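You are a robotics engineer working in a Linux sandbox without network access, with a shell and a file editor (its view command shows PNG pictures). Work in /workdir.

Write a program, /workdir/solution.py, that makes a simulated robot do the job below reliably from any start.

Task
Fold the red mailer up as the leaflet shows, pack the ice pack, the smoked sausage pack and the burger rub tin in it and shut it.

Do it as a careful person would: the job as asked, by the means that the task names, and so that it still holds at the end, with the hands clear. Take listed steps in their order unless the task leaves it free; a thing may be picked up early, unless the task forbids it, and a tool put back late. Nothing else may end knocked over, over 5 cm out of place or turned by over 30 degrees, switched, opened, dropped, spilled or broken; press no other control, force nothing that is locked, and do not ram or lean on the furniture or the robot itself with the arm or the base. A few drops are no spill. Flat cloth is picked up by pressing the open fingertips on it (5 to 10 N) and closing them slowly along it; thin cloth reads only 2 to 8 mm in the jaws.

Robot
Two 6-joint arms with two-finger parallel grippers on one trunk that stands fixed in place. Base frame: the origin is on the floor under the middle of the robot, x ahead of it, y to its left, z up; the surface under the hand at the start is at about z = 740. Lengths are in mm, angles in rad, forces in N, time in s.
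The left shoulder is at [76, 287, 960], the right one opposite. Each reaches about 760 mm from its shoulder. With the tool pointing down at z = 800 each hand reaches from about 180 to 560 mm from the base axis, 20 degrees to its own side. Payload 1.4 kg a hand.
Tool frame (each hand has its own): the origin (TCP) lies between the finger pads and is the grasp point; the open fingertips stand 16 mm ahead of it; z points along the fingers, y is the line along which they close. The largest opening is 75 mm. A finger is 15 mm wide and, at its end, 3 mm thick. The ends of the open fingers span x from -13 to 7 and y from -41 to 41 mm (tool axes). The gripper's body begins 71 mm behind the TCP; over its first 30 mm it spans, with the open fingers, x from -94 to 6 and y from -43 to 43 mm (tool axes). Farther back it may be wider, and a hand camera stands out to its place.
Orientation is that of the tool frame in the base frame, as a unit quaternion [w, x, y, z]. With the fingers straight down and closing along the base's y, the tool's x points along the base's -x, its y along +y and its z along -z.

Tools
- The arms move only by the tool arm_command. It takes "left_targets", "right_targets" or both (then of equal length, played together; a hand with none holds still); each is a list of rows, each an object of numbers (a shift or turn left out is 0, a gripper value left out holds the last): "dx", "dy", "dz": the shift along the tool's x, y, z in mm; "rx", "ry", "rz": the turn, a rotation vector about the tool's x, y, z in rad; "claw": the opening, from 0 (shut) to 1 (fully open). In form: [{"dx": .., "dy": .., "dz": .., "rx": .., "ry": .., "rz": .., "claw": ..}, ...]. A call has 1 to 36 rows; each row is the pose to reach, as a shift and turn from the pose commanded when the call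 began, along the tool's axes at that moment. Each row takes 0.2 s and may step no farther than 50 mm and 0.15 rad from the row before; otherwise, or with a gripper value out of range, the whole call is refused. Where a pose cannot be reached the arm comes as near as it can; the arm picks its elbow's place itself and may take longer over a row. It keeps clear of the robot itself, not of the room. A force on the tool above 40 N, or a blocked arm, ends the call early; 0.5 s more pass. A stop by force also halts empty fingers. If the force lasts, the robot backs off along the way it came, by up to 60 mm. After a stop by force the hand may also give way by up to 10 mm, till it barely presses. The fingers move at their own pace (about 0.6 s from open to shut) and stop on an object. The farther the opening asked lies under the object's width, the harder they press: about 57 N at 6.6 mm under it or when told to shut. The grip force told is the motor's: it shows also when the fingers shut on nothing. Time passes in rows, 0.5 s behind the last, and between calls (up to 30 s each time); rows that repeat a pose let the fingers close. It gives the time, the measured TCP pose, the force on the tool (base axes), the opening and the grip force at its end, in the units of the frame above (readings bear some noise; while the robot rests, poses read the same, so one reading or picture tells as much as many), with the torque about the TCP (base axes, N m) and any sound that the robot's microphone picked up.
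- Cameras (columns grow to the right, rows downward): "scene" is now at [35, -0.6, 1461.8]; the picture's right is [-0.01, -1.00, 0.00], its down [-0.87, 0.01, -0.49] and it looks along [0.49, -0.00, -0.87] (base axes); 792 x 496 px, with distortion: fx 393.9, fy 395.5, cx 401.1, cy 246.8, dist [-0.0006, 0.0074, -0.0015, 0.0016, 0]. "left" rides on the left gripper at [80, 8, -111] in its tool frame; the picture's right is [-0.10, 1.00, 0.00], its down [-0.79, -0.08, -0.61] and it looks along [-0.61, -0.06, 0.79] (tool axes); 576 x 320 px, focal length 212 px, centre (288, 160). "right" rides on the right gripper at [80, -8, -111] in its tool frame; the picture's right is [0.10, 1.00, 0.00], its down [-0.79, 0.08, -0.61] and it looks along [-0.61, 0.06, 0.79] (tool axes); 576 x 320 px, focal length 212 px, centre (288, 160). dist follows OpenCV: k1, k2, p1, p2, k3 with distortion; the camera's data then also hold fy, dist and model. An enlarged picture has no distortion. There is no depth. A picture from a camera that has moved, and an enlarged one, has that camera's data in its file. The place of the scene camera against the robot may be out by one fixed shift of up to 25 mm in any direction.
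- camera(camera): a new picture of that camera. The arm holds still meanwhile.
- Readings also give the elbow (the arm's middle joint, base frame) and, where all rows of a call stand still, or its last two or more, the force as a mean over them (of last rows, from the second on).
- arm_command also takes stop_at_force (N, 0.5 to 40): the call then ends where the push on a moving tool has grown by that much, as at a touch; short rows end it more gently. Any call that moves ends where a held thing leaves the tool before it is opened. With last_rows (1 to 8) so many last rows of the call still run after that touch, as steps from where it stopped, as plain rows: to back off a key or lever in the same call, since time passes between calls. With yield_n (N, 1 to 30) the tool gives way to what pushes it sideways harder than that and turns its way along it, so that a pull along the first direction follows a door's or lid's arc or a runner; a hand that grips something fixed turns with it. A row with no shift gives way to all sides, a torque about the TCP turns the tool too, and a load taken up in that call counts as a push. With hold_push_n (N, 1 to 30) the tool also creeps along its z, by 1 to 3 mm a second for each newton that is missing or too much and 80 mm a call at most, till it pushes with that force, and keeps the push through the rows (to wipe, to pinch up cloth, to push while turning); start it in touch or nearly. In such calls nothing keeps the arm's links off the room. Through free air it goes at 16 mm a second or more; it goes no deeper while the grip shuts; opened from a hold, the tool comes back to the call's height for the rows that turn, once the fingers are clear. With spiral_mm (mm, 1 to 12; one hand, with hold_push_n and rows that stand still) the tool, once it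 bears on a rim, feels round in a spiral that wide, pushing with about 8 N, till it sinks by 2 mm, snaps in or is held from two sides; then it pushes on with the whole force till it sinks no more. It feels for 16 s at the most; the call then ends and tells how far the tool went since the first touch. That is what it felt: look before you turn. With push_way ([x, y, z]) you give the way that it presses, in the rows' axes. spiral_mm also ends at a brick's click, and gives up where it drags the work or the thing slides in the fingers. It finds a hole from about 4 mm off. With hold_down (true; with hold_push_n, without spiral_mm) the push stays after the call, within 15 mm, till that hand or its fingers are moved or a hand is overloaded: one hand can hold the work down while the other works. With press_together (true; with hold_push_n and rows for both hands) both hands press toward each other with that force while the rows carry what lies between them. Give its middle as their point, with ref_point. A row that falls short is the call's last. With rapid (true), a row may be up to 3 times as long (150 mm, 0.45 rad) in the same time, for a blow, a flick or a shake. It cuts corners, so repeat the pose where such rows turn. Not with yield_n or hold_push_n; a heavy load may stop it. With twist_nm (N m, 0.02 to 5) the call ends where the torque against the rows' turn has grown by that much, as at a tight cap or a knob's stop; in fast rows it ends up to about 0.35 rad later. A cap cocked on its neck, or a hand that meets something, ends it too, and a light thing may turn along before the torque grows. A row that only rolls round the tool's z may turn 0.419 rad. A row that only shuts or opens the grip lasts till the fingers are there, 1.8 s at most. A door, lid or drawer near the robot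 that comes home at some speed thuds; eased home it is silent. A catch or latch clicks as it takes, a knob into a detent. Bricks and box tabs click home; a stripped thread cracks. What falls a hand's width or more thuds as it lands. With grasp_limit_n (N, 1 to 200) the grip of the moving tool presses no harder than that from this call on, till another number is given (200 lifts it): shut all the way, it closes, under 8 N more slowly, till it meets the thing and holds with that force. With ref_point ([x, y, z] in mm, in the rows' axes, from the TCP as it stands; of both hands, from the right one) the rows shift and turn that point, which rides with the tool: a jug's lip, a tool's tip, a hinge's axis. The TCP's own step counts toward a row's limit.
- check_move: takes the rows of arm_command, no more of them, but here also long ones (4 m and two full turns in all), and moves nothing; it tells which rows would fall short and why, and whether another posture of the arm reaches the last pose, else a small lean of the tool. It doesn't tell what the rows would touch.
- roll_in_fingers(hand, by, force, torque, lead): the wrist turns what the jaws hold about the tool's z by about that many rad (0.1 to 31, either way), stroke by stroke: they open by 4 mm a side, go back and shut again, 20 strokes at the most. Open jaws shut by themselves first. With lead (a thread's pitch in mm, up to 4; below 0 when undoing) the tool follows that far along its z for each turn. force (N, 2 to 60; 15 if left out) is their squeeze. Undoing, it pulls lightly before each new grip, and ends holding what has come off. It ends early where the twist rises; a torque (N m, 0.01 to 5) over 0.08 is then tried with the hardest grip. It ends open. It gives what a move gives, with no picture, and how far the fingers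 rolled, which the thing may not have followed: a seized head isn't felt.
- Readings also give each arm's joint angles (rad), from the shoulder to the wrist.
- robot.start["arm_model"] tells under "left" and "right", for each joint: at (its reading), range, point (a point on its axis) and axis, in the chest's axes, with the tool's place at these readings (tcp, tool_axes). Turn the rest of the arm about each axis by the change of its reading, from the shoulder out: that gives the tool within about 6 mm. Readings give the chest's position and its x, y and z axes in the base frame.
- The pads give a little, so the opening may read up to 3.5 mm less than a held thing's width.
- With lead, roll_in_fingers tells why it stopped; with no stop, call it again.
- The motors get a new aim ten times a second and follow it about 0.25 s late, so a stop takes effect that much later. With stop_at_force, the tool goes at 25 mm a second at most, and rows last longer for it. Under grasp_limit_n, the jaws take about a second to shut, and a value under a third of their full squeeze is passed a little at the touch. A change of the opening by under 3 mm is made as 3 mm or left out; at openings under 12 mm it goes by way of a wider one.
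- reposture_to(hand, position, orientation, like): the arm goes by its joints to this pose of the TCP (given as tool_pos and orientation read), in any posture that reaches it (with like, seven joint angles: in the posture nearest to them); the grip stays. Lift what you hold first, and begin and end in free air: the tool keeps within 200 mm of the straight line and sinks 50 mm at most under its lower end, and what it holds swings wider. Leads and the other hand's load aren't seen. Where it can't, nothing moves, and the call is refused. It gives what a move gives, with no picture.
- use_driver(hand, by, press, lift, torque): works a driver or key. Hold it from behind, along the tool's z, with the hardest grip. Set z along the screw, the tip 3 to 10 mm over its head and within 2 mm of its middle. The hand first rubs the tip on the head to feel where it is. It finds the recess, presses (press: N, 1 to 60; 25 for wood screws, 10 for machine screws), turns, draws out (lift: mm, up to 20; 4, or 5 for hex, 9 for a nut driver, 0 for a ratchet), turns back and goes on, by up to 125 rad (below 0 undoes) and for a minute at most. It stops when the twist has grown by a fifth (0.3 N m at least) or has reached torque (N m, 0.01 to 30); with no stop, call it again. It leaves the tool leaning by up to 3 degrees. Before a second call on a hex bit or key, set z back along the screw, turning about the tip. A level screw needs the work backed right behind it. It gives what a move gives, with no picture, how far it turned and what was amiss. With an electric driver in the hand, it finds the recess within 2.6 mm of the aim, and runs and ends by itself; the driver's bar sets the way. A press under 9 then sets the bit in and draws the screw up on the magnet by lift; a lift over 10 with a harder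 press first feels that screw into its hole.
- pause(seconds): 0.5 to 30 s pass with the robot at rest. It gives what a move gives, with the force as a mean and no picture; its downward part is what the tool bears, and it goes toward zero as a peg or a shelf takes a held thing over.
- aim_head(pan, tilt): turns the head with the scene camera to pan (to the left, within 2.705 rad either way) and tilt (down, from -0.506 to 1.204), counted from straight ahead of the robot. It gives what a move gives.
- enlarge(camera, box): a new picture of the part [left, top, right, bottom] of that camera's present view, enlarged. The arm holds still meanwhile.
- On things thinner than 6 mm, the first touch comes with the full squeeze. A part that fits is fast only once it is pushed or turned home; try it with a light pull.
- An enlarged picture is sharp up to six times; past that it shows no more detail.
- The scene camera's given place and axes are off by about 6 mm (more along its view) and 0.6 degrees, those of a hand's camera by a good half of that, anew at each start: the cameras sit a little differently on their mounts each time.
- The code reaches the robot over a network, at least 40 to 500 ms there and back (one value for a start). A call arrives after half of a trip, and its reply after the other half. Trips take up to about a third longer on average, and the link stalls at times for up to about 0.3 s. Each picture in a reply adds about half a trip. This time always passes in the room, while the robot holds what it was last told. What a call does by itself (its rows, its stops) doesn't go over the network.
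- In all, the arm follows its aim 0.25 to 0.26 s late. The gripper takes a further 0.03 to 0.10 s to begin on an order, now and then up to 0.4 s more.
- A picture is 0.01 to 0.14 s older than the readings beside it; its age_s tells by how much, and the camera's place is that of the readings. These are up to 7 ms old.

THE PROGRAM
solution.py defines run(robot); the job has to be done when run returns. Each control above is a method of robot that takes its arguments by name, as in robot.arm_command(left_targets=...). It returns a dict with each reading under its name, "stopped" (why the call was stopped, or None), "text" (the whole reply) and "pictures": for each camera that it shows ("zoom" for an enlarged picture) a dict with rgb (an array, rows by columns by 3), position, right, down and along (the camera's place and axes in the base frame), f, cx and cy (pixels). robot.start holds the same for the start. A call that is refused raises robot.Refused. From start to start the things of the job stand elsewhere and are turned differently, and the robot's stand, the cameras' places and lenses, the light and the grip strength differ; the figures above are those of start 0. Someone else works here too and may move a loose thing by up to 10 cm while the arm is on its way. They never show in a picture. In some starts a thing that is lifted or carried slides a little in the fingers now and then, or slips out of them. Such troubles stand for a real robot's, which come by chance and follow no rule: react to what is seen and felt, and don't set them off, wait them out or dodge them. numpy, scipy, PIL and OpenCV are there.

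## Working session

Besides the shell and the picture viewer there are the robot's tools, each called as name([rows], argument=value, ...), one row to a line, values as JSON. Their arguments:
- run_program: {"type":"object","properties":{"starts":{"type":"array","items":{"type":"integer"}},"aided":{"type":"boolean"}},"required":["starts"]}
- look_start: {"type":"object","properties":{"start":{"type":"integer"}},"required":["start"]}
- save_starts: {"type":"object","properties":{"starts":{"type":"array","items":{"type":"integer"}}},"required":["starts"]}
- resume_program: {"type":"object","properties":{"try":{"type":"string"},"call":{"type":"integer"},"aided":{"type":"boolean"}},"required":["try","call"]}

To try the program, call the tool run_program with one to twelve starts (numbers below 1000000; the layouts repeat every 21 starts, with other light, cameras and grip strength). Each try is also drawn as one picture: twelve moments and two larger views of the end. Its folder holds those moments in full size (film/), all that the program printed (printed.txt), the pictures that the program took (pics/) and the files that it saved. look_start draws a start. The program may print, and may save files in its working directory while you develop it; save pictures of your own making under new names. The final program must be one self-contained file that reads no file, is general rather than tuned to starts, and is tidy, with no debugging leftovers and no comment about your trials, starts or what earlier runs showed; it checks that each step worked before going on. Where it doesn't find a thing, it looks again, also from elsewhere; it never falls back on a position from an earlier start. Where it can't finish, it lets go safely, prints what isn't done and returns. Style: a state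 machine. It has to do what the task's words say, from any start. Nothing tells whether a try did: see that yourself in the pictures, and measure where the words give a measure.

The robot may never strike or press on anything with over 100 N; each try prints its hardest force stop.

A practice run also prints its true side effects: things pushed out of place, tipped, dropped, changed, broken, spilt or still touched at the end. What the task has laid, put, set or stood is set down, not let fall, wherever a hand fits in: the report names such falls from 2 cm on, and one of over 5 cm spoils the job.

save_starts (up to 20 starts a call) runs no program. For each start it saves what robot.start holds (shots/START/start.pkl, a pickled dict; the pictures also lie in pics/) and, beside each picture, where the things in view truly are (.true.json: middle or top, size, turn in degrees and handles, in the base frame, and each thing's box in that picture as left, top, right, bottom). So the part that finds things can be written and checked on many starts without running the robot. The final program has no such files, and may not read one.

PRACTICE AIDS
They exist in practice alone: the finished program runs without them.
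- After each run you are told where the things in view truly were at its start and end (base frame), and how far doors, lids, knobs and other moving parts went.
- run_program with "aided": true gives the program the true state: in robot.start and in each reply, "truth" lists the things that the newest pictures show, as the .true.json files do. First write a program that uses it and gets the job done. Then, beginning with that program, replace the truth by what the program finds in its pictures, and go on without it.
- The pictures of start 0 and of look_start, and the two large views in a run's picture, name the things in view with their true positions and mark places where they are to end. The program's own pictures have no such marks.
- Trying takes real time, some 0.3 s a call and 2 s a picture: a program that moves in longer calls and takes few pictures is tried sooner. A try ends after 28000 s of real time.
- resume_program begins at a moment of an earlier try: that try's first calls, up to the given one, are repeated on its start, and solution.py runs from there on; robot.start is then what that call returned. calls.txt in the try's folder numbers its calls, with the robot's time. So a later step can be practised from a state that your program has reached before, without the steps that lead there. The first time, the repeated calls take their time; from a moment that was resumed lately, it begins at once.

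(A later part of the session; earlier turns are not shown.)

run_program(starts=[0,3,5,13,14,18], aided=true)

```text
start 0: the program ran to its end; ended at 59 s after 44 calls; force stops 0; side effects: none; picture: runs/058_start0/film.png
truly, at the start (base frame, mm): red mailer middle [389.0, 79.0, 741.0], turned -76.0 degrees; ice pack middle [465.0, -324.0, 749.0], turned -169.0 degrees; red mailer inside top [393.0, 80.0, 743.0], turned -76.0 degrees; smoked sausage pack middle [499.0, 406.0, 749.0], turned -25.0 degrees; burger rub tin middle [360.0, -222.0, 749.0], turned 131.0 degrees; red mailer right front ear middle [325.0, -76.0, 741.0], turned to -0.0 degrees (shut 90.0, open 0.0); red mailer front wall middle [292.0, 55.0, 741.0], turned to 0.0 degrees (shut 90.0, open 0.0); red mailer left front ear middle [261.0, 186.0, 741.0], turned to -0.0 degrees (shut 90.0, open 0.0); red mailer right outer wall middle [424.0, -59.0, 741.0], turned to 0.0 degrees (shut 90.0, open 0.0); red mailer left outer wall middle [355.0, 217.0, 741.0], turned to 0.0 degrees (shut 90.0, open 0.0); red mailer right wall top middle [433.0, -95.0, 741.0], turned to 0.0 degrees (shut 90.0, open 0.0); red mailer right inner wall middle [441.0, -131.0, 741.0], turned to 0.0 degrees (shut 90.0, open 0.0); red mailer left wall top middle [346.0, 254.0, 741.0], turned to 0.0 degrees (shut 90.0, open 0.0); red mailer left inner wall middle [337.0, 289.0, 741.0], turned to 0.0 degrees (shut 90.0, open 0.0); red mailer back wall middle [487.0, 103.0, 741.0], turned to -0.0 degrees (shut 90.0, open 0.0); red mailer left back ear middle [453.0, 234.0, 741.0], turned to 0.0 degrees (shut 90.0, open 0.0)
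truly, at the end (base frame, mm): red mailer middle [389.0, 79.0, 741.0], turned -76.0 degrees; ice pack middle [465.0, -324.0, 749.0], turned -169.0 degrees; red mailer inside top [393.0, 80.0, 743.0], turned -76.0 degrees; smoked sausage pack middle [499.0, 406.0, 749.0], turned -25.0 degrees; burger rub tin middle [360.0, -222.0, 749.0], turned 131.0 degrees; red mailer left inner wall middle [337.0, 289.0, 741.0], turned to 0.0 degrees (shut 90.0, open 0.0); red mailer left wall top middle [346.0, 254.0, 741.0], turned to 0.0 degrees (shut 90.0, open 0.0); red mailer left outer wall middle [355.0, 217.0, 741.0], turned to 0.0 degrees (shut 90.0, open 0.0); red mailer left front ear middle [261.0, 186.0, 741.0], turned to -0.0 degrees (shut 90.0, open 0.0); red mailer left back ear middle [453.0, 234.0, 741.0], turned to 0.0 degrees (shut 90.0, open 0.0)
truly, parts that move: red mailer right front ear turns from 90 (shut) to 0 (open) degrees: -0 at the start, -0 to -0 on the way, -0 at the end; red mailer front wall turns from 90 (shut) to 0 (open) degrees: 0 at the start, 0 to 0 on the way, 0 at the end; red mailer left front ear turns from 90 (shut) to 0 (open) degrees: -0 at the start, -0 to -0 on the way, -0 at the end; red mailer right outer wall turns from 90 (shut) to 0 (open) degrees: 0 at the start, 0 to 0 on the way, 0 at the end; red mailer left outer wall turns from 90 (shut) to 0 (open) degrees: 0 at the start, 0 to 0 on the way, 0 at the end; red mailer right wall top turns from 90 (shut) to 0 (open) degrees: 0 at the start, 0 to 0 on the way, 0 at the end; red mailer right inner wall turns from 90 (shut) to 0 (open) degrees: 0 at the start, 0 to 0 on the way, 0 at the end; red mailer left wall top turns from 90 (shut) to 0 (open) degrees: 0 at the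 start, 0 to 0 on the way, 0 at the end

start 3: the program ran to its end; ended at 687 s after 732 calls; force stops 0; side effects: none; picture: runs/058_start3/film.png
truly, at the start (base frame, mm): red mailer middle [285.0, -121.0, 741.0], turned -73.0 degrees; ice pack middle [461.0, -546.0, 749.0], turned 50.0 degrees; red mailer inside top [289.0, -120.0, 743.0], turned -73.0 degrees; smoked sausage pack middle [372.0, 247.0, 749.0], turned 142.0 degrees; burger rub tin middle [575.0, -335.0, 749.0], turned 138.0 degrees; red mailer left outer wall middle [243.0, 15.0, 741.0], turned to 0.0 degrees (shut 90.0, open 0.0); red mailer right inner wall middle [349.0, -328.0, 741.0], turned to 0.0 degrees (shut 90.0, open 0.0); red mailer left wall top middle [231.0, 51.0, 741.0], turned to 0.0 degrees (shut 90.0, open 0.0); red mailer left back ear middle [339.0, 38.0, 741.0], turned to 0.0 degrees (shut 90.0, open 0.0); red mailer right wall top middle [338.0, -293.0, 741.0], turned to 0.0 degrees (shut 90.0, open 0.0); red mailer right front ear middle [230.0, -279.0, 741.0], turned to -0.0 degrees (shut 90.0, open 0.0); red mailer right outer wall middle [327.0, -257.0, 741.0], turned to 0.0 degrees (shut 90.0, open 0.0); red mailer left inner wall middle [220.0, 86.0, 741.0], turned to 0.0 degrees (shut 90.0, open 0.0); red mailer back wall middle [381.0, -91.0, 741.0], turned to -0.0 degrees (shut 90.0, open 0.0); red mailer left lid wing middle [440.0, 56.0, 741.0], turned to 0.0 degrees (shut 90.0, open 0.0); red mailer right back ear middle [420.0, -220.0, 741.0], turned to 0.0 degrees (shut 90.0, open 0.0)
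truly, at the end (base frame, mm): red mailer middle [360.0, -29.0, 741.0], turned -96.0 degrees; ice pack middle [461.0, -546.0, 749.0], turned 50.0 degrees; red mailer inside top [364.0, -29.0, 743.0], turned -96.0 degrees; smoked sausage pack middle [394.0, 377.0, 749.0], turned -167.0 degrees; burger rub tin middle [407.0, -441.0, 749.0], turned 159.0 degrees; red mailer right wall top middle [346.0, -179.0, 798.0], turned to 34.4 degrees (shut 90.0, open 0.0); red mailer right lid wing middle [423.0, -158.0, 875.0], turned to -2.1 degrees (shut 90.0, open 0.0); red mailer right inner wall middle [349.0, -147.0, 810.0], turned to 79.1 degrees (shut 90.0, open 0.0); red mailer right outer wall middle [348.0, -158.0, 768.0], turned to 51.8 degrees (shut 90.0, open 0.0); red mailer right front ear middle [312.0, -130.0, 775.0], turned to 89.0 degrees (shut 90.0, open 0.0); red mailer right back ear middle [388.0, -139.0, 776.0], turned to 85.4 degrees (shut 90.0, open 0.0)
truly, parts that move: red mailer left outer wall turns from 90 (shut) to 0 (open) degrees: 0 at the start, -0.9 to 90.4 on the way, 89.7 at the end; red mailer right inner wall turns from 90 (shut) to 0 (open) degrees: 0 at the start, 0 to 137.9 on the way, 79.1 at the end; red mailer left wall top turns from 90 (shut) to 0 (open) degrees: 0 at the start, -1 to 80.5 on the way, 79.7 at the end; red mailer left back ear turns from 90 (shut) to 0 (open) degrees: 0 at the start, 0 to 169.4 on the way, 89.6 at the end; red mailer right wall top turns from 90 (shut) to 0 (open) degrees: 0 at the start, -0.8 to 60.9 on the way, 34.4 at the end; red mailer right front ear turns from 90 (shut) to 0 (open) degrees: -0 at the start, -0 to 169.1 on the way, 89 at the end; red mailer right outer wall turns from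 90 (shut) to 0 (open) degrees: 0 at the start, -2.5 to 90.4 on the way, 51.8 at the end; red mailer left inner wall turns from 90 (shut) to 0 (open) degrees: 0 at the start, 0 to 139.3 on the way, 99.6 at the end

start 5: the program ran to its end; ended at 828 s after 670 calls; force stops 0; side effects: none; picture: runs/058_start5/film.png
truly, at the start (base frame, mm): red mailer middle [392.0, 21.0, 741.0], turned -81.0 degrees; ice pack middle [523.0, -243.0, 749.0], turned 84.0 degrees; red mailer inside top [396.0, 22.0, 743.0], turned -81.0 degrees; smoked sausage pack middle [309.0, 390.0, 749.0], turned 0.0 degrees; burger rub tin middle [394.0, -354.0, 749.0], turned -58.0 degrees; red mailer right front ear middle [317.0, -128.0, 741.0], turned to -0.0 degrees (shut 90.0, open 0.0); red mailer right wall top middle [422.0, -156.0, 741.0], turned to 0.0 degrees (shut 90.0, open 0.0); red mailer right inner wall middle [428.0, -192.0, 741.0], turned to 0.0 degrees (shut 90.0, open 0.0); red mailer right outer wall middle [416.0, -119.0, 741.0], turned to 0.0 degrees (shut 90.0, open 0.0); red mailer left front ear middle [272.0, 138.0, 741.0], turned to -0.0 degrees (shut 90.0, open 0.0); red mailer left outer wall middle [369.0, 162.0, 741.0], turned to 0.0 degrees (shut 90.0, open 0.0); red mailer left wall top middle [363.0, 199.0, 741.0], turned to 0.0 degrees (shut 90.0, open 0.0); red mailer right back ear middle [513.0, -96.0, 741.0], turned to 0.0 degrees (shut 90.0, open 0.0); red mailer front wall middle [293.0, 5.0, 741.0], turned to 0.0 degrees (shut 90.0, open 0.0); red mailer left inner wall middle [357.0, 235.0, 741.0], turned to 0.0 degrees (shut 90.0, open 0.0); red mailer left back ear middle [468.0, 171.0, 741.0], turned to 0.0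 degrees (shut 90.0, open 0.0)
truly, at the end (base frame, mm): red mailer middle [361.0, -55.0, 741.0], turned -90.0 degrees; ice pack middle [378.0, -464.0, 749.0], turned -28.0 degrees; red mailer inside top [365.0, -55.0, 743.0], turned -90.0 degrees; smoked sausage pack middle [309.0, 390.0, 749.0], turned 0.0 degrees; burger rub tin middle [457.0, -384.0, 749.0], turned -12.0 degrees; red mailer right wall top middle [361.0, -205.0, 798.0], turned to 33.9 degrees (shut 90.0, open 0.0); red mailer right lid wing middle [429.0, -178.0, 876.0], turned to -2.7 degrees (shut 90.0, open 0.0); red mailer right inner wall middle [361.0, -173.0, 809.0], turned to 81.4 degrees (shut 90.0, open 0.0); red mailer right outer wall middle [361.0, -184.0, 768.0], turned to 51.8 degrees (shut 90.0, open 0.0); red mailer right front ear middle [324.0, -160.0, 775.0], turned to 89.7 degrees (shut 90.0, open 0.0); red mailer right back ear middle [397.0, -161.0, 774.0], turned to 87.6 degrees (shut 90.0, open 0.0)
truly, parts that move: red mailer right front ear turns from 90 (shut) to 0 (open) degrees: -0 at the start, -0 to 172 on the way, 89.7 at the end; red mailer right wall top turns from 90 (shut) to 0 (open) degrees: 0 at the start, -1.1 to 60.2 on the way, 33.9 at the end; red mailer right inner wall turns from 90 (shut) to 0 (open) degrees: 0 at the start, 0 to 140.6 on the way, 81.4 at the end; red mailer right outer wall turns from 90 (shut) to 0 (open) degrees: 0 at the start, 0 to 90.5 on the way, 51.8 at the end; red mailer left front ear turns from 90 (shut) to 0 (open) degrees: -0 at the start, -0 to 171.2 on the way, 89.6 at the end; red mailer left outer wall turns from 90 (shut) to 0 (open) degrees: 0 at the start, -0.3 to 90.5 on the way, 89.6 at the end; red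 mailer left wall top turns from 90 (shut) to 0 (open) degrees: 0 at the start, -0.9 to 89.7 on the way, 88.6 at the end; red mailer right back ear turns from 90 (shut) to 0 (open) degrees: 0 at the start, 0 to 151.4 on the way, 87.6 at the end

start 13: the program ran to its end; ended at 634 s after 601 calls; force stops 0; side effects: none; picture: runs/058_start13/film.png
truly, at the start (base frame, mm): red mailer middle [410.0, -80.0, 741.0], turned -82.0 degrees; ice pack middle [637.0, -331.0, 749.0], turned -68.0 degrees; red mailer inside top [414.0, -79.0, 743.0], turned -82.0 degrees; smoked sausage pack middle [450.0, 380.0, 749.0], turned -35.0 degrees; burger rub tin middle [344.0, -413.0, 749.0], turned -50.0 degrees; red mailer right front ear middle [331.0, -227.0, 741.0], turned to -0.0 degrees (shut 90.0, open 0.0); red mailer right outer wall middle [430.0, -221.0, 741.0], turned to 0.0 degrees (shut 90.0, open 0.0); red mailer right wall top middle [435.0, -258.0, 741.0], turned to 0.0 degrees (shut 90.0, open 0.0); red mailer front wall middle [311.0, -94.0, 741.0], turned to 0.0 degrees (shut 90.0, open 0.0); red mailer right inner wall middle [440.0, -294.0, 741.0], turned to 0.0 degrees (shut 90.0, open 0.0); red mailer left front ear middle [293.0, 40.0, 741.0], turned to -0.0 degrees (shut 90.0, open 0.0); red mailer left outer wall middle [390.0, 61.0, 741.0], turned to 0.0 degrees (shut 90.0, open 0.0); red mailer left wall top middle [384.0, 98.0, 741.0], turned to 0.0 degrees (shut 90.0, open 0.0); red mailer left inner wall middle [379.0, 135.0, 741.0], turned to 0.0 degrees (shut 90.0, open 0.0); red mailer right back ear middle [527.0, -199.0, 741.0], turned to 0.0 degrees (shut 90.0, open 0.0); red mailer back wall middle [510.0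, -66.0, 741.0], turned to -0.0 degrees (shut 90.0, open 0.0)
truly, at the end (base frame, mm): red mailer middle [391.0, -6.0, 741.0], turned -88.0 degrees; ice pack middle [637.0, -331.0, 749.0], turned -68.0 degrees; red mailer inside top [395.0, -6.0, 743.0], turned -88.0 degrees; smoked sausage pack middle [450.0, 380.0, 749.0], turned -35.0 degrees; burger rub tin middle [344.0, -413.0, 749.0], turned -50.0 degrees; red mailer left wall top middle [385.0, 145.0, 798.0], turned to 34.4 degrees (shut 90.0, open 0.0); red mailer left lid wing middle [460.0, 119.0, 875.0], turned to 0.1 degrees (shut 90.0, open 0.0); red mailer left inner wall middle [387.0, 113.0, 810.0], turned to 79.5 degrees (shut 90.0, open 0.0)
truly, parts that move: red mailer right front ear turns from 90 (shut) to 0 (open) degrees: -0 at the start, -0 to 170.4 on the way, 89.6 at the end; red mailer right outer wall turns from 90 (shut) to 0 (open) degrees: 0 at the start, 0 to 90.5 on the way, 89.6 at the end; red mailer right wall top turns from 90 (shut) to 0 (open) degrees: 0 at the start, -1.1 to 89.4 on the way, 88.1 at the end; red mailer front wall turns from 90 (shut) to 0 (open) degrees: 0 at the start, 0 to 114.2 on the way, 88.3 at the end; red mailer right inner wall turns from 90 (shut) to 0 (open) degrees: 0 at the start, 0 to 138 on the way, 91.3 at the end; red mailer left front ear turns from 90 (shut) to 0 (open) degrees: -0 at the start, -0 to 171.2 on the way, 89 at the end; red mailer left outer wall turns from 90 (shut) to 0 (open) degrees: 0 at the start, -0.2 to 90.4 on the way, 51.8 at the end; red mailer left wall top turns from 90 (shut) to 0 (open) degrees: 0 at the start, -0.8 to 60.5 on the way, 34.4 at the end

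start 14: the program ran to its end; ended at 716 s after 752 calls; force stops 0; side effects: none; picture: runs/058_start14/film.png
truly, at the start (base frame, mm): red mailer middle [314.0, -102.0, 741.0], turned -95.0 degrees; ice pack middle [457.0, -376.0, 749.0], turned 85.0 degrees; red mailer inside top [318.0, -102.0, 743.0], turned -95.0 degrees; smoked sausage pack middle [297.0, 343.0, 749.0], turned 31.0 degrees; burger rub tin middle [332.0, -420.0, 749.0], turned 142.0 degrees; red mailer left front ear middle [227.0, 41.0, 741.0], turned to -0.0 degrees (shut 90.0, open 0.0); red mailer left outer wall middle [326.0, 40.0, 741.0], turned to 0.0 degrees (shut 90.0, open 0.0); red mailer right back ear middle [401.0, -245.0, 741.0], turned to 0.0 degrees (shut 90.0, open 0.0); red mailer right wall top middle [298.0, -281.0, 741.0], turned to 0.0 degrees (shut 90.0, open 0.0); red mailer right inner wall middle [295.0, -318.0, 741.0], turned to 0.0 degrees (shut 90.0, open 0.0); red mailer left wall top middle [330.0, 77.0, 741.0], turned to 0.0 degrees (shut 90.0, open 0.0); red mailer right outer wall middle [301.0, -244.0, 741.0], turned to 0.0 degrees (shut 90.0, open 0.0); red mailer left inner wall middle [333.0, 114.0, 741.0], turned to 0.0 degrees (shut 90.0, open 0.0); red mailer front wall middle [214.0, -93.0, 741.0], turned to 0.0 degrees (shut 90.0, open 0.0); red mailer right lid wing middle [503.0, -242.0, 741.0], turned to 0.0 degrees (shut 90.0, open 0.0); red mailer left back ear middle [425.0, 24.0, 741.0], turned to 0.0 degrees (shut 90.0, open 0.0)
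truly, at the end (base frame, mm): red mailer middle [385.0, -15.0, 741.0], turned -86.0 degrees; ice pack middle [386.0, -24.0, 752.0], turned -86.0 degrees; red mailer inside top [389.0, -14.0, 743.0], turned -86.0 degrees; smoked sausage pack middle [384.0, -3.0, 770.0], turned -86.0 degrees; burger rub tin middle [332.0, -420.0, 749.0], turned 142.0 degrees; leaflet middle [626.0, 395.0, 873.0], turned -105.0 degrees; red mailer right lid wing middle [464.0, -132.0, 876.0], turned to -2.2 degrees (shut 90.0, open 0.0); red mailer left lid wing middle [446.0, 112.0, 876.0], turned to 0.1 degrees (shut 90.0, open 0.0); red mailer right wall top middle [392.0, -119.0, 810.0], turned to 78.6 degrees (shut 90.0, open 0.0)
truly, parts that move: red mailer left front ear turns from 90 (shut) to 0 (open) degrees: -0 at the start, -0 to 168.6 on the way, 89.6 at the end; red mailer left outer wall turns from 90 (shut) to 0 (open) degrees: 0 at the start, -0.1 to 90.4 on the way, 89.7 at the end; red mailer right back ear turns from 90 (shut) to 0 (open) degrees: 0 at the start, 0 to 150.7 on the way, 89.6 at the end; red mailer right wall top turns from 90 (shut) to 0 (open) degrees: 0 at the start, -0.8 to 79.7 on the way, 78.6 at the end; red mailer right inner wall turns from 90 (shut) to 0 (open) degrees: 0 at the start, 0 to 138 on the way, 100.7 at the end; red mailer left wall top turns from 90 (shut) to 0 (open) degrees: 0 at the start, -1.1 to 80.2 on the way, 79.2 at the end; red mailer right outer wall turns from 90 (shut) to 0 (open) degrees: 0 at the start, 0 to 90.5 on the way, 89.7 at the end; red mailer left inner wall turns from 90 (shut) to 0 (open) degrees: 0 at the start, 0 to 137.6 on the way, 100.1 at the end

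start 18: the program ran to its end; ended at 810 s after 740 calls; force stops 0; side effects: none; picture: runs/058_start18/film.png
truly, at the start (base frame, mm): red mailer middle [384.0, -9.0, 741.0], turned -173.0 degrees; ice pack middle [459.0, -394.0, 749.0], turned 22.0 degrees; red mailer inside top [385.0, -13.0, 743.0], turned -173.0 degrees; smoked sausage pack middle [357.0, 254.0, 749.0], turned -47.0 degrees; burger rub tin middle [296.0, -414.0, 749.0], turned 127.0 degrees; red mailer right lid wing middle [288.0, -224.0, 741.0], turned to 0.0 degrees (shut 90.0, open 0.0); red mailer lid middle [410.0, -207.0, 741.0], turned to 0.0 degrees (shut 90.0, open 0.0); red mailer right front ear middle [238.0, 72.0, 741.0], turned to -0.0 degrees (shut 90.0, open 0.0); red mailer right outer wall middle [243.0, -27.0, 741.0], turned to -0.0 degrees (shut 90.0, open 0.0); red mailer right back ear middle [263.0, -125.0, 741.0], turned to 0.0 degrees (shut 90.0, open 0.0); red mailer right wall top middle [206.0, -32.0, 741.0], turned to -0.0 degrees (shut 90.0, open 0.0); red mailer tuck flap middle [422.0, -302.0, 741.0], turned to -0.0 degrees (shut 90.0, open 0.0); red mailer back wall middle [397.0, -109.0, 741.0], turned to -0.0 degrees (shut 90.0, open 0.0); red mailer right inner wall middle [169.0, -37.0, 741.0], turned to -0.0 degrees (shut 90.0, open 0.0); red mailer front wall middle [372.0, 90.0, 741.0], turned to 0.0 degrees (shut 90.0, open 0.0); red mailer left lid wing middle [532.0, -192.0, 741.0], turned to 0.0 degrees (shut 90.0, open 0.0)
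truly, at the end (base frame, mm): red mailer middle [371.0, -16.0, 741.0], turned -96.0 degrees; ice pack middle [459.0, -394.0, 749.0], turned 22.0 degrees; red mailer inside top [375.0, -17.0, 743.0], turned -96.0 degrees; smoked sausage pack middle [389.0, 379.0, 749.0], turned 14.0 degrees; burger rub tin middle [296.0, -414.0, 749.0], turned 127.0 degrees; leaflet middle [577.0, 498.0, 873.0], turned -88.0 degrees; red mailer right wall top middle [355.0, -166.0, 798.0], turned to 34.4 degrees (shut 90.0, open 0.0); red mailer right lid wing middle [429.0, -146.0, 876.0], turned to -2.2 degrees (shut 90.0, open 0.0); red mailer right inner wall middle [359.0, -134.0, 810.0], turned to 79.5 degrees (shut 90.0, open 0.0); red mailer right outer wall middle [357.0, -145.0, 768.0], turned to 51.6 degrees (shut 90.0, open 0.0)
truly, parts that move: red mailer right lid wing turns from 90 (shut) to 0 (open) degrees: 0 at the start, -18.1 to 35.7 on the way, -2.2 at the end; red mailer lid turns from 90 (shut) to 0 (open) degrees: 0 at the start, -7.6 to 4.3 on the way, -0.6 at the end; red mailer right front ear turns from 90 (shut) to 0 (open) degrees: -0 at the start, -0 to 172 on the way, 89.1 at the end; red mailer right outer wall turns from 90 (shut) to 0 (open) degrees: -0 at the start, -1.9 to 90.5 on the way, 51.6 at the end; red mailer right back ear turns from 90 (shut) to 0 (open) degrees: 0 at the start, -9.8 to 141.9 on the way, 86.1 at the end; red mailer right wall top turns from 90 (shut) to 0 (open) degrees: -0 at the start, -0.5 to 61.3 on the way, 34.4 at the end; red mailer tuck flap turns from 90 (shut) to 0 (open) degrees: -0 at the start, -0 to -0 on the way, 0 at the end; red mailer back wall turns from 90 (shut) to 0 (open) degrees: -0 at the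 start, -0 to 117 on the way, 88.6 at the end
```

```bash
cd /workdir; cat > tools/sum.sh <<'E'
#!/bin/bash
# sum.sh RUN : one line per start: failed states and the last one
cd /workdir; for d in runs/$1_*; do echo "${d#runs/}: $(grep -E '^(==.*FAILED|GAVE|EXC|PRINT)' $d/log.txt | sed -e 's/^== //' -e 's/ FAILED call / F@/' -e 's/ t[0-9]* cpu[0-9]*//' | cut -c1-${2:-200} | tr '\n' ';') last: $(grep '^==' $d/log.txt | tail -1 | cut -c4-)"; done
E
chmod +x tools/sum.sh; tools/sum.sh 058; cat runs/058_start0/log.txt; cat runs/058_start14/log.txt | cut -c1-190 | head -150
```

```text
058_start0: EXC ['ile "solution.py", line 1894, in advance', 'File "solution.py", line 1884, in enter', 'File "solution.py", line 1219, in survey', 'File "solution.py", line 1206, in look', 'File "solution.py", l; last: 
058_start13: leave_sides F@601;GAVE UP; last: leave_sides FAILED call 601 t633 cpu0
058_start14: pack sausage F@712;pack sausage F@722;pack sausage F@732;pack sausage F@742;pack sausage F@752;GAVE UP; last: pack sausage FAILED call 752 t716 cpu1
058_start18: square F@206;leave_sides F@740;GAVE UP; last: leave_sides FAILED call 740 t810 cpu0
058_start3: PRINT grip_front: left hand would fall short: row 4 (row 4: the arm would meet the robot's body; short by 7.0 mm and 0.157 rad; no clear posture reaches the last pose from here; it does with the tool ;grip_front F@212;lift_side left F@435;leave_sides F@732;GAVE UP; last: leave_sides FAILED call 732 t687 cpu0
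058_start5: leave_sides F@670;GAVE UP; last: leave_sides FAILED call 670 t827 cpu0
8 find_blank off [-11.2   9.1   0. ] -0.2
43 l misses [1.2 1.  2.8 1.  0.6 0.8 1.8 1.6 1.3 0.7 0.7] at -9,436,243 err -2,2,-2 F -4,-1,-4 w75/0 | @378,88,1,13 t0 ice@452,-315,9,-169 t0 smo@489,414,9,-25 t0 bur@348,-212,9,130 t0
EXC ['ile "solution.py", line 1894, in advance', 'File "solution.py", line 1884, in enter', 'File "solution.py", line 1219, in survey', 'File "solution.py", line 1206, in look', 'File "solution.py", line 1976, in look'] KeyError: 'tuck'
8 find_blank off [-14.5   5.3   0. ] -0.1
43 l misses [0.5 0.1 1.5 0.8 0.3 1.8 0.7 0.7 0.3 0.3 0.6] at -86,599,245 err -0,-0,-0 F -3,-4,-4 w75/0 | @299,-96,1,-5 t0 ice@441,-370,9,84 t0 smo@283,348,9,30 t0 bur@316,-414,9,141 t0
44 look d0.6,-0.1,-0.0  ag1.00 | 
79 r misses [1.2 0.5 2.3 1.5 0.7 1.6 1.7 1.  0.8 1.3 1.3] at 5,411,243 err -1,-1,-1 F -5,-3,-4 w75/0 | 
80 look d0.6,-0.1,0.0  ag1.00 | 
81 recentre off [-0.4  2.5  0. ] -0.1
== survey ok call 81 t88 cpu4
82 look d0.6,-0.1,0.0  ag1.00 | @313,-99,1,-5 t0 ice@455,-373,9,84 t0 smo@297,345,9,30 t0 bur@330,-417,9,141 t0
83 search ice 1.25 d-1,-3,2 @455,-377,86
84 search smo 1.25 d2,0,1 @299,346,32
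85 search bur 0.92 d-1,1,0 @330,-416,142
89 r aside ice (array([ 480., -400.]), -13) at 4,411,243 err -1,-1,-1 F -5,-3,-4 w75/0 | 
94 search ice 0.99 d-1,-11,2 @455,-385,86
94 r over 0.99 [8. 0.] at 166,237,64 err 1,0,2 F -1,0,-0 w75/0 | 
102 r picked at 165,271,7 err -1,-1,1 F 2,-0,0 w55/16 | 
114 r placed at 190,284,6 err -2,-1,-0 F 1,0,1 w55/16 | ice@470,-396,9,164 t0
125 l aside smo (array([400., 380.]), 13) at -86,599,245 err 0,-0,0 F -0,-1,-1 w75/0 | 
130 search smo 1.14 d5,3,1 @302,349,32
130 l over 1.14 [4. 1.] at -67,432,66 err 2,0,1 F 1,-1,1 w75/0 | 
142 l picked at -53,445,6 err -1,0,1 F -1,0,-0 w42/13 | 
152 l placed at 42,485,7 err -1,-0,1 F 1,-1,3 w42/14 | smo@394,379,9,12 t0
159 look d0.5,-0.1,0.0  ag1.00 | 
160 search ice 1.28 d3,-0,-1 @474,-397,164
161 search smo 1.28 d2,-0,0 @397,379,13
162 search bur 0.92 d-1,1,0 @330,-416,142
== clear ok call 162 t145 cpu2
163 look d0.5,-0.1,0.0  ag1.00 | 
176 look d0.4,-0.3,0.2  ag1.00 | @370,1,2,1 t0
== square ok call 176 t164 cpu1
184 l shut at -65,50,3 err -2,-0,1 F -2,0,7 w70/4 | 
190 l top at -59,49,-0 err 6,-1,-3 F -6,1,20 w64/8 | front=38 @374,1,1,1 t0
195 look d0.2,-0.2,0.2  ag1.00 | front=16
205 l shut at -62,50,3 err -2,0,0 F -2,0,10 w69/4 | 
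211 l top at -61,49,-1 err 2,-1,-4 F -5,-2,19 w61/9 | front=57 @376,1,1,1 t0
216 look d-0.1,-0.2,0.1  ag1.00 | front=28
== lift_front ok call 216 t204 cpu1
224 l jam at -106,45,16 err 1,1,-0 F -1,3,1 w33/0 | 
226 l grab at -76,46,45 err 0,2,-0 F -1,1,1 w3/29 | front=72 @379,1,2,1 t0
228 l turned at -47,46,41 err 0,2,-1 F -3,1,5 w3/29 | front=114
231 look d-0.1,0.5,0.2  ag1.00 | front=72
234 look d-0.2,-0.1,0.3  ag1.00 | @371,0,2,1 t0
== grip_front ok call 234 t223 cpu1
242 l regrip at -81,50,44 err 1,0,0 F 1,-1,0 w2/57 | front=69
248 l swung at 39,52,166 err -0,2,-4 F -6,2,1 w3/57 | front=39 back=70 @415,1,64,1 t70
257 look d-0.2,-0.1,0.0  ag1.00 | front=71 back=29 @371,0,3,1 t1
== crease_back ok call 257 t251 cpu1
258 look d-0.4,0.0,0.0  ag1.00 | 
261 look d-0.4,0.0,-0.4  ag1.00 | @373,6,3,1 t1
269 l regrip at -85,74,46 err 1,-2,2 F 0,-2,2 w3/56 | front=65
271 l down at -66,77,47 err 1,1,2 F -2,-2,16 w3/58 | front=88 @376,5,2,1 t0
272 look d0.1,0.1,-0.5  ag1.00 | 
== stand_front ok call 272 t261 cpu1
276 r sweep 90 lag -0.5 f 1.6 at -28,111,33 err -4,-0,1 F -3,1,1 w0/41 | RFear=83
278 r sweep 159 lag -5.6 f 2.1 at -52,69,31 err -6,1,-1 F 5,-1,-3 w0/41 | RFear=168
280 r ear at -52,69,30 err -7,1,-2 F 2,0,-1 w0/41 | 
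283 look d0.3,0.1,-0.4  ag1.00 | RFear=96
== front_ear right ok call 283 t278 cpu0
287 r under at 184,119,30 err 1,12,-5 F -10,0,2 w0/41 | @378,7,2,2 t0
289 r sweep 60 lag 4.0 f 3.0 at 122,90,87 err 2,14,-4 F 7,5,-2 w0/41 | front=92 back=54 Rwing=37 @383,13,5,5 t3
291 r sweep 90 lag -3.9 f 4.6 at 64,88,95 err -4,12,-11 F 7,5,-2 w0/41 | back=90 lid=3 Rwing=17 @378,10,5,2 t3
293 r sweep 108 lag -14.8 f 4.5 at 23,77,92 err -12,1,-9 F 9,1,-2 w0/42 | front=89 back=117 @376,9,2,1 t0
295 r swept at 27,76,93 err -14,1,-10 F 3,0,0 w0/41 | 
300 look d0.6,0.5,0.3  ag1.00 | back=58 lid=1
== raise_back ok call 300 t294 cpu0
304 r sweep 90 lag -0.2 f 1.6 at 47,107,49 err -2,-0,-1 F 4,1,-4 w0/41 | RBear=88
306 r sweep 159 lag -0.9 f 2.2 at 74,69,38 err 4,3,2 F -0,1,-3 w0/41 | back=45 RBear=151
308 r ear at 77,75,38 err 4,3,2 F 0,1,1 w0/41 | 
311 look d0.6,0.5,0.3  ag1.00 | RBear=86
== back_ear right ok call 311 t307 cpu0
319 r shut at -11,180,1 err 1,2,-1 F -0,1,9 w68/6 | 
325 r top at -10,179,1 err 1,-2,0 F -2,4,16 w60/13 | RBear=90 Rinner=45
332 look d0.8,0.5,0.3 Rtop+4 Rinner-5 ag1.00 | RBear=86 Rinner=21
== lift_side right ok call 332 t328 cpu0
340 r holds at -68,50,46 err -2,1,0 F -0,-1,16 w3/57 | 
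349 look d0.4,-0.2,-0.4 Rtop+4 Rinner-5 ag1.00 | 
352 look d1.2,0.4,-0.4 lid-4 tuck-4 Rtop+4 Rinner-5 ag1.00 | back=47 @364,-55,2,8 t1
355 look d1.3,0.2,0.4 lid-5 tuck-5 Rtop+4 Rinner-5 ag1.00 | front=87 @358,-60,2,7 t1
== change_hands ok call 357 t350 cpu1
361 l sweep 90 lag 1.7 f 1.6 at 57,109,49 err -2,2,-3 F 2,2,-4 w0/41 | front=89 back=52 LBear=81
363 l sweep 159 lag 0.2 f 2.9 at 79,70,36 err 3,4,1 F -1,1,2 w0/41 | back=44 lid=-1 LBear=157
365 l ear at 82,75,36 err 3,4,1 F -1,2,2 w0/42 | 
368 look d0.3,0.1,0.3 tuck-4 Rtop+4 Rinner-5 ag1.00 | LBear=90
== back_ear left ok call 368 t364 cpu0
372 l sweep 90 lag 1.5 f 1.6 at -28,112,33 err -3,1,1 F -1,0,1 w0/42 | LFear=80
374 l sweep 159 lag -7.5 f 2.6 at -54,69,32 err -8,1,0 F 2,-1,0 w0/41 | LFear=168
376 l ear at -54,69,32 err -9,1,0 F 1,-1,-1 w0/41 | 
379 look d0.4,-0.0,0.4 tuck-4 Rinner-5 ag1.00 | LFear=96
== front_ear left ok call 379 t378 cpu0
387 l shut at -12,180,2 err -0,1,-0 F -0,1,8 w67/6 | 
393 l top at -13,178,0 err -1,-2,-2 F -1,5,16 w62/9 | Linner=45
400 look d0.4,-0.1,0.4 tuck-4 Ltop+4 Linner-4 Rinner-5 ag1.00 | Linner=21
== lift_side left ok call 400 t398 cpu0
401 look d0.5,-0.0,0.3 tuck-4 Ltop+4 Rinner-5 ag1.00 | 
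404 look d1.0,-0.1,0.5 tuck-5 Ltop+4 Rinner-5 ag1.00 | @383,-2,2,0 t0
== centre ok call 406 t403 cpu0
416 l palm at 17,107,4 err -3,2,-0 F 1,1,20 w31/1 | front=91 LFear=102
423 look d0.3,0.1,-0.3 tuck-5 LFear-4 Ltop+4 Linner-4 Rtop+4 Rinner-5 Rwing+4 ag1.00 | 
427 r behind at 250,72,114 err -1,1,-1 F -7,1,0 w0/44 | Rwing=15
429 r sweep 80 lag -1.9 f 1.2 at 102,69,206 err -3,1,-4 F 1,-0,-0 w0/44 | back=80 lid=2
431 r sweep 93 lag -0.8 f 1.0 at 56,69,210 err -1,1,-3 F 6,-0,1 w0/44 | back=91
433 l clamped at 18,107,3 err -3,3,-1 F -1,2,21 w2/57 | lid=4 LFear=89 LBear=87 @384,-2,1,2 t0
436 look d0.2,-0.4,-0.4 LFear+8 Ltop+4 Linner-4 Rtop+4 Rinner-4 ag1.00 | lid=1
== clamp ok call 436 t430 cpu1
440 r flat at 85,143,146 err -1,3,1 F -4,1,0 w0/44 | lid=-8 Rwing=-17
443 look d0.9,-0.1,-0.0 lid+7 LFear+8 Ltop+4 Linner-4 Rtop+4 Rinner-4 ag1.00 | Rwing=-2
== flatten_wing right ok call 443 t442 cpu0
449 r jam at -8,224,14 err -1,-2,1 F -4,1,7 w21/11 | Rinner=26
451 r grab at -8,201,41 err -1,-2,-2 F 2,-0,-0 w2/30 | Router=4 Rtop=11 Rinner=46
453 r bent at -9,175,51 err -2,2,-1 F -1,1,1 w2/29 | Router=8 Rinner=80
455 r sweep 45 lag 2.6 f 1.4 at -13,140,94 err -1,2,-2 F -1,1,-2 w2/30 | RBear=88 Router=48 Rtop=6 Rinner=61 @384,-2,3,2 t1
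457 r sweep 75 lag -4.0 f 2.9 at -13,101,112 err -1,-5,-1 F -4,7,-1 w2/30 | Router=82 Rtop=0 Rinner=32
459 r sweep 88 lag 0.1 f 2.8 at -13,90,112 err -1,-0,-3 F -3,7,-2 w2/30 | RBear=90 Router=90 Rinner=26
461 r swung at -7,88,115 err -0,-0,-3 F -1,4,-1 w2/30 | 
472 look d1.1,0.4,-0.1 LFear+7 Ltop+4 ag1.00 | lid=-1 RBear=88 Router=49 Rinner=43
== raise_side right ok call 472 t470 cpu1
476 r roll at 11,100,105 err -1,-0,-1 F -4,4,0 w75/0 | Router=79 Rtop=3 Rinner=52
478 r roll at 8,77,95 err -4,-0,-2 F 2,0,1 w75/0 | RBear=90 Router=90 Rtop=5 Rinner=59
480 r roll at 7,72,79 err -5,5,-4 F 0,1,2 w75/0 | Rtop=10 Rinner=78
482 r roll at 8,73,67 err -4,7,-2 F -1,1,4 w75/0 | Rtop=12 Rinner=94 @384,-2,1,2 t0
484 r roll at 18,68,63 err 6,-1,8 F 0,-1,4 w75/0 | Rinner=96
486 r roll at 24,67,61 err 12,-8,16 F -0,-2,5 w75/0 | Rinner=98
488 r squeeze at 36,86,52 err 16,-17,20 F -1,-0,6 w52/0 | Rinner=103
490 r squeeze at 38,91,42 err 18,-13,20 F 1,-0,5 w40/0 | RBear=96 Rtop=14 Rinner=118
492 r squeeze at 37,96,36 err 17,-9,18 F 1,-1,4 w28/1 | RBear=94 Rinner=134
494 r squeeze at 37,98,35 err 17,-7,17 F -1,1,5 w22/9 | RFear=90 RBear=90 Rtop=17 Rinner=138
496 r squeeze at 37,98,35 err 17,-7,17 F 0,1,6 w21/11 | Rtop=20
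498 r squeeze at 37,98,35 err 17,-6,17 F -0,1,4 w21/9 | Rinner=136
== roll_side right ok call 498 t492 cpu0
500 r press 4 0 o90.4 t30.8 i132.6 tab 84.8,8.7 at -26,100,87 err 6,-4,14 F -4,1,11 w18/10 | Rtop=31 Rinner=133
502 r press 14 0 o90.5 t40.4 i129.3 tab 91.3,6.2 at -27,101,79 err 5,-3,6 F -2,0,16 w15/12 | Rtop=40 Rinner=129
504 r press 22 0 o90.5 t50.8 i125.8 tab 98.7,4.4 at -28,103,76 err 4,-2,3 F -2,3,22 w10/19 | Rtop=51 Rinner=126
  STOP 506 stopped in row 2 (right hand): the held thing left the tool; the commanded pose is now the measured one
508 r press 26 0 o90.4 t56.4 i121.8 tab 100.3,3.8 at -24,103,80 err -2,0,-1 F -0,-1,2 w10/6 | Rtop=56 Rinner=122 @387,-1,2,2 t0
510 r press 30 0 o90.4 t60.0 i119.4 tab 101.5,3.4 at -31,105,70 err 1,1,-3 F 4,-3,26 w9/3 | Rtop=60 Rinner=119
  STOP 512 stopped in row 1 (right hand): the held thing left the tool; the commanded pose is now the measured one
514 r press 30 0 o90.4 t60.1 i119.2 tab 101.4,3.4 at -23,102,79 err -1,0,-0 F -1,1,3 w9/3 | @389,0,2,2 t1
516 r press 30 0 o90.2 t65.5 i114.3 tab 101.7,2.8 at -30,104,70 err 2,-1,-3 F 4,-2,22 w9/3 | Rtop=66 Rinner=114
518 r press 20 0 o90.1 t66.1 i113.8 tab 101.8,2.8 at -28,103,74 err 4,-2,1 F 2,0,18 w9/3 | 
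== lock_side right ok call 518 t512 cpu0
530 look d0.4,0.2,0.5 LFear+16 Ltop+4 Linner-4 RFear+5 Rtop+11 Rinner-12 ag1.00 | back=88 LFear=77 Rtop=68 Rinner=112
== unclamp left ok call 530 t520 cpu0
538 l jam at -6,220,16 err 0,-6,4 F -2,3,7 w19/11 | back=84 Linner=29
540 l grab at -8,200,42 err -1,-3,-2 F 1,1,-2 w2/29 | Louter=4 Ltop=11 Linner=46 Rtop=71 Rinner=110 @387,0,1,3 t0
542 l bent at -8,174,51 err -1,2,-2 F 0,2,0 w2/30 | Louter=6 Linner=81
544 l sweep 45 lag 1.3 f 1.4 at -12,140,95 err -0,2,-0 F -3,2,-3 w2/29 | LFear=81 Louter=48 Ltop=6 Linner=61 Rtop=75 Rinner=105 @387,0,3,3 t1
546 l sweep 75 lag -2.1 f 2.6 at -13,104,113 err -1,-2,-1 F -1,4,0 w2/29 | LFear=88 Louter=79 Ltop=1 Linner=35 Rtop=77 Rinner=103
548 l sweep 88 lag -2.2 f 2.6 at -13,88,114 err -1,-2,-1 F -3,7,-1 w2/30 | LFear=90 LBear=90 Louter=90 Ltop=-1 Linner=26
550 l swung at -8,86,117 err -1,-2,-1 F -2,3,0 w2/29 | Rtop=79 Rinner=101
  TEXT 552 ['heard: click, click']
561 look d0.4,-0.8,-0.5 RFear+5 Router+4 ag1.00 | front=87 back=87 Louter=49 Ltop=1 Linner=44
```

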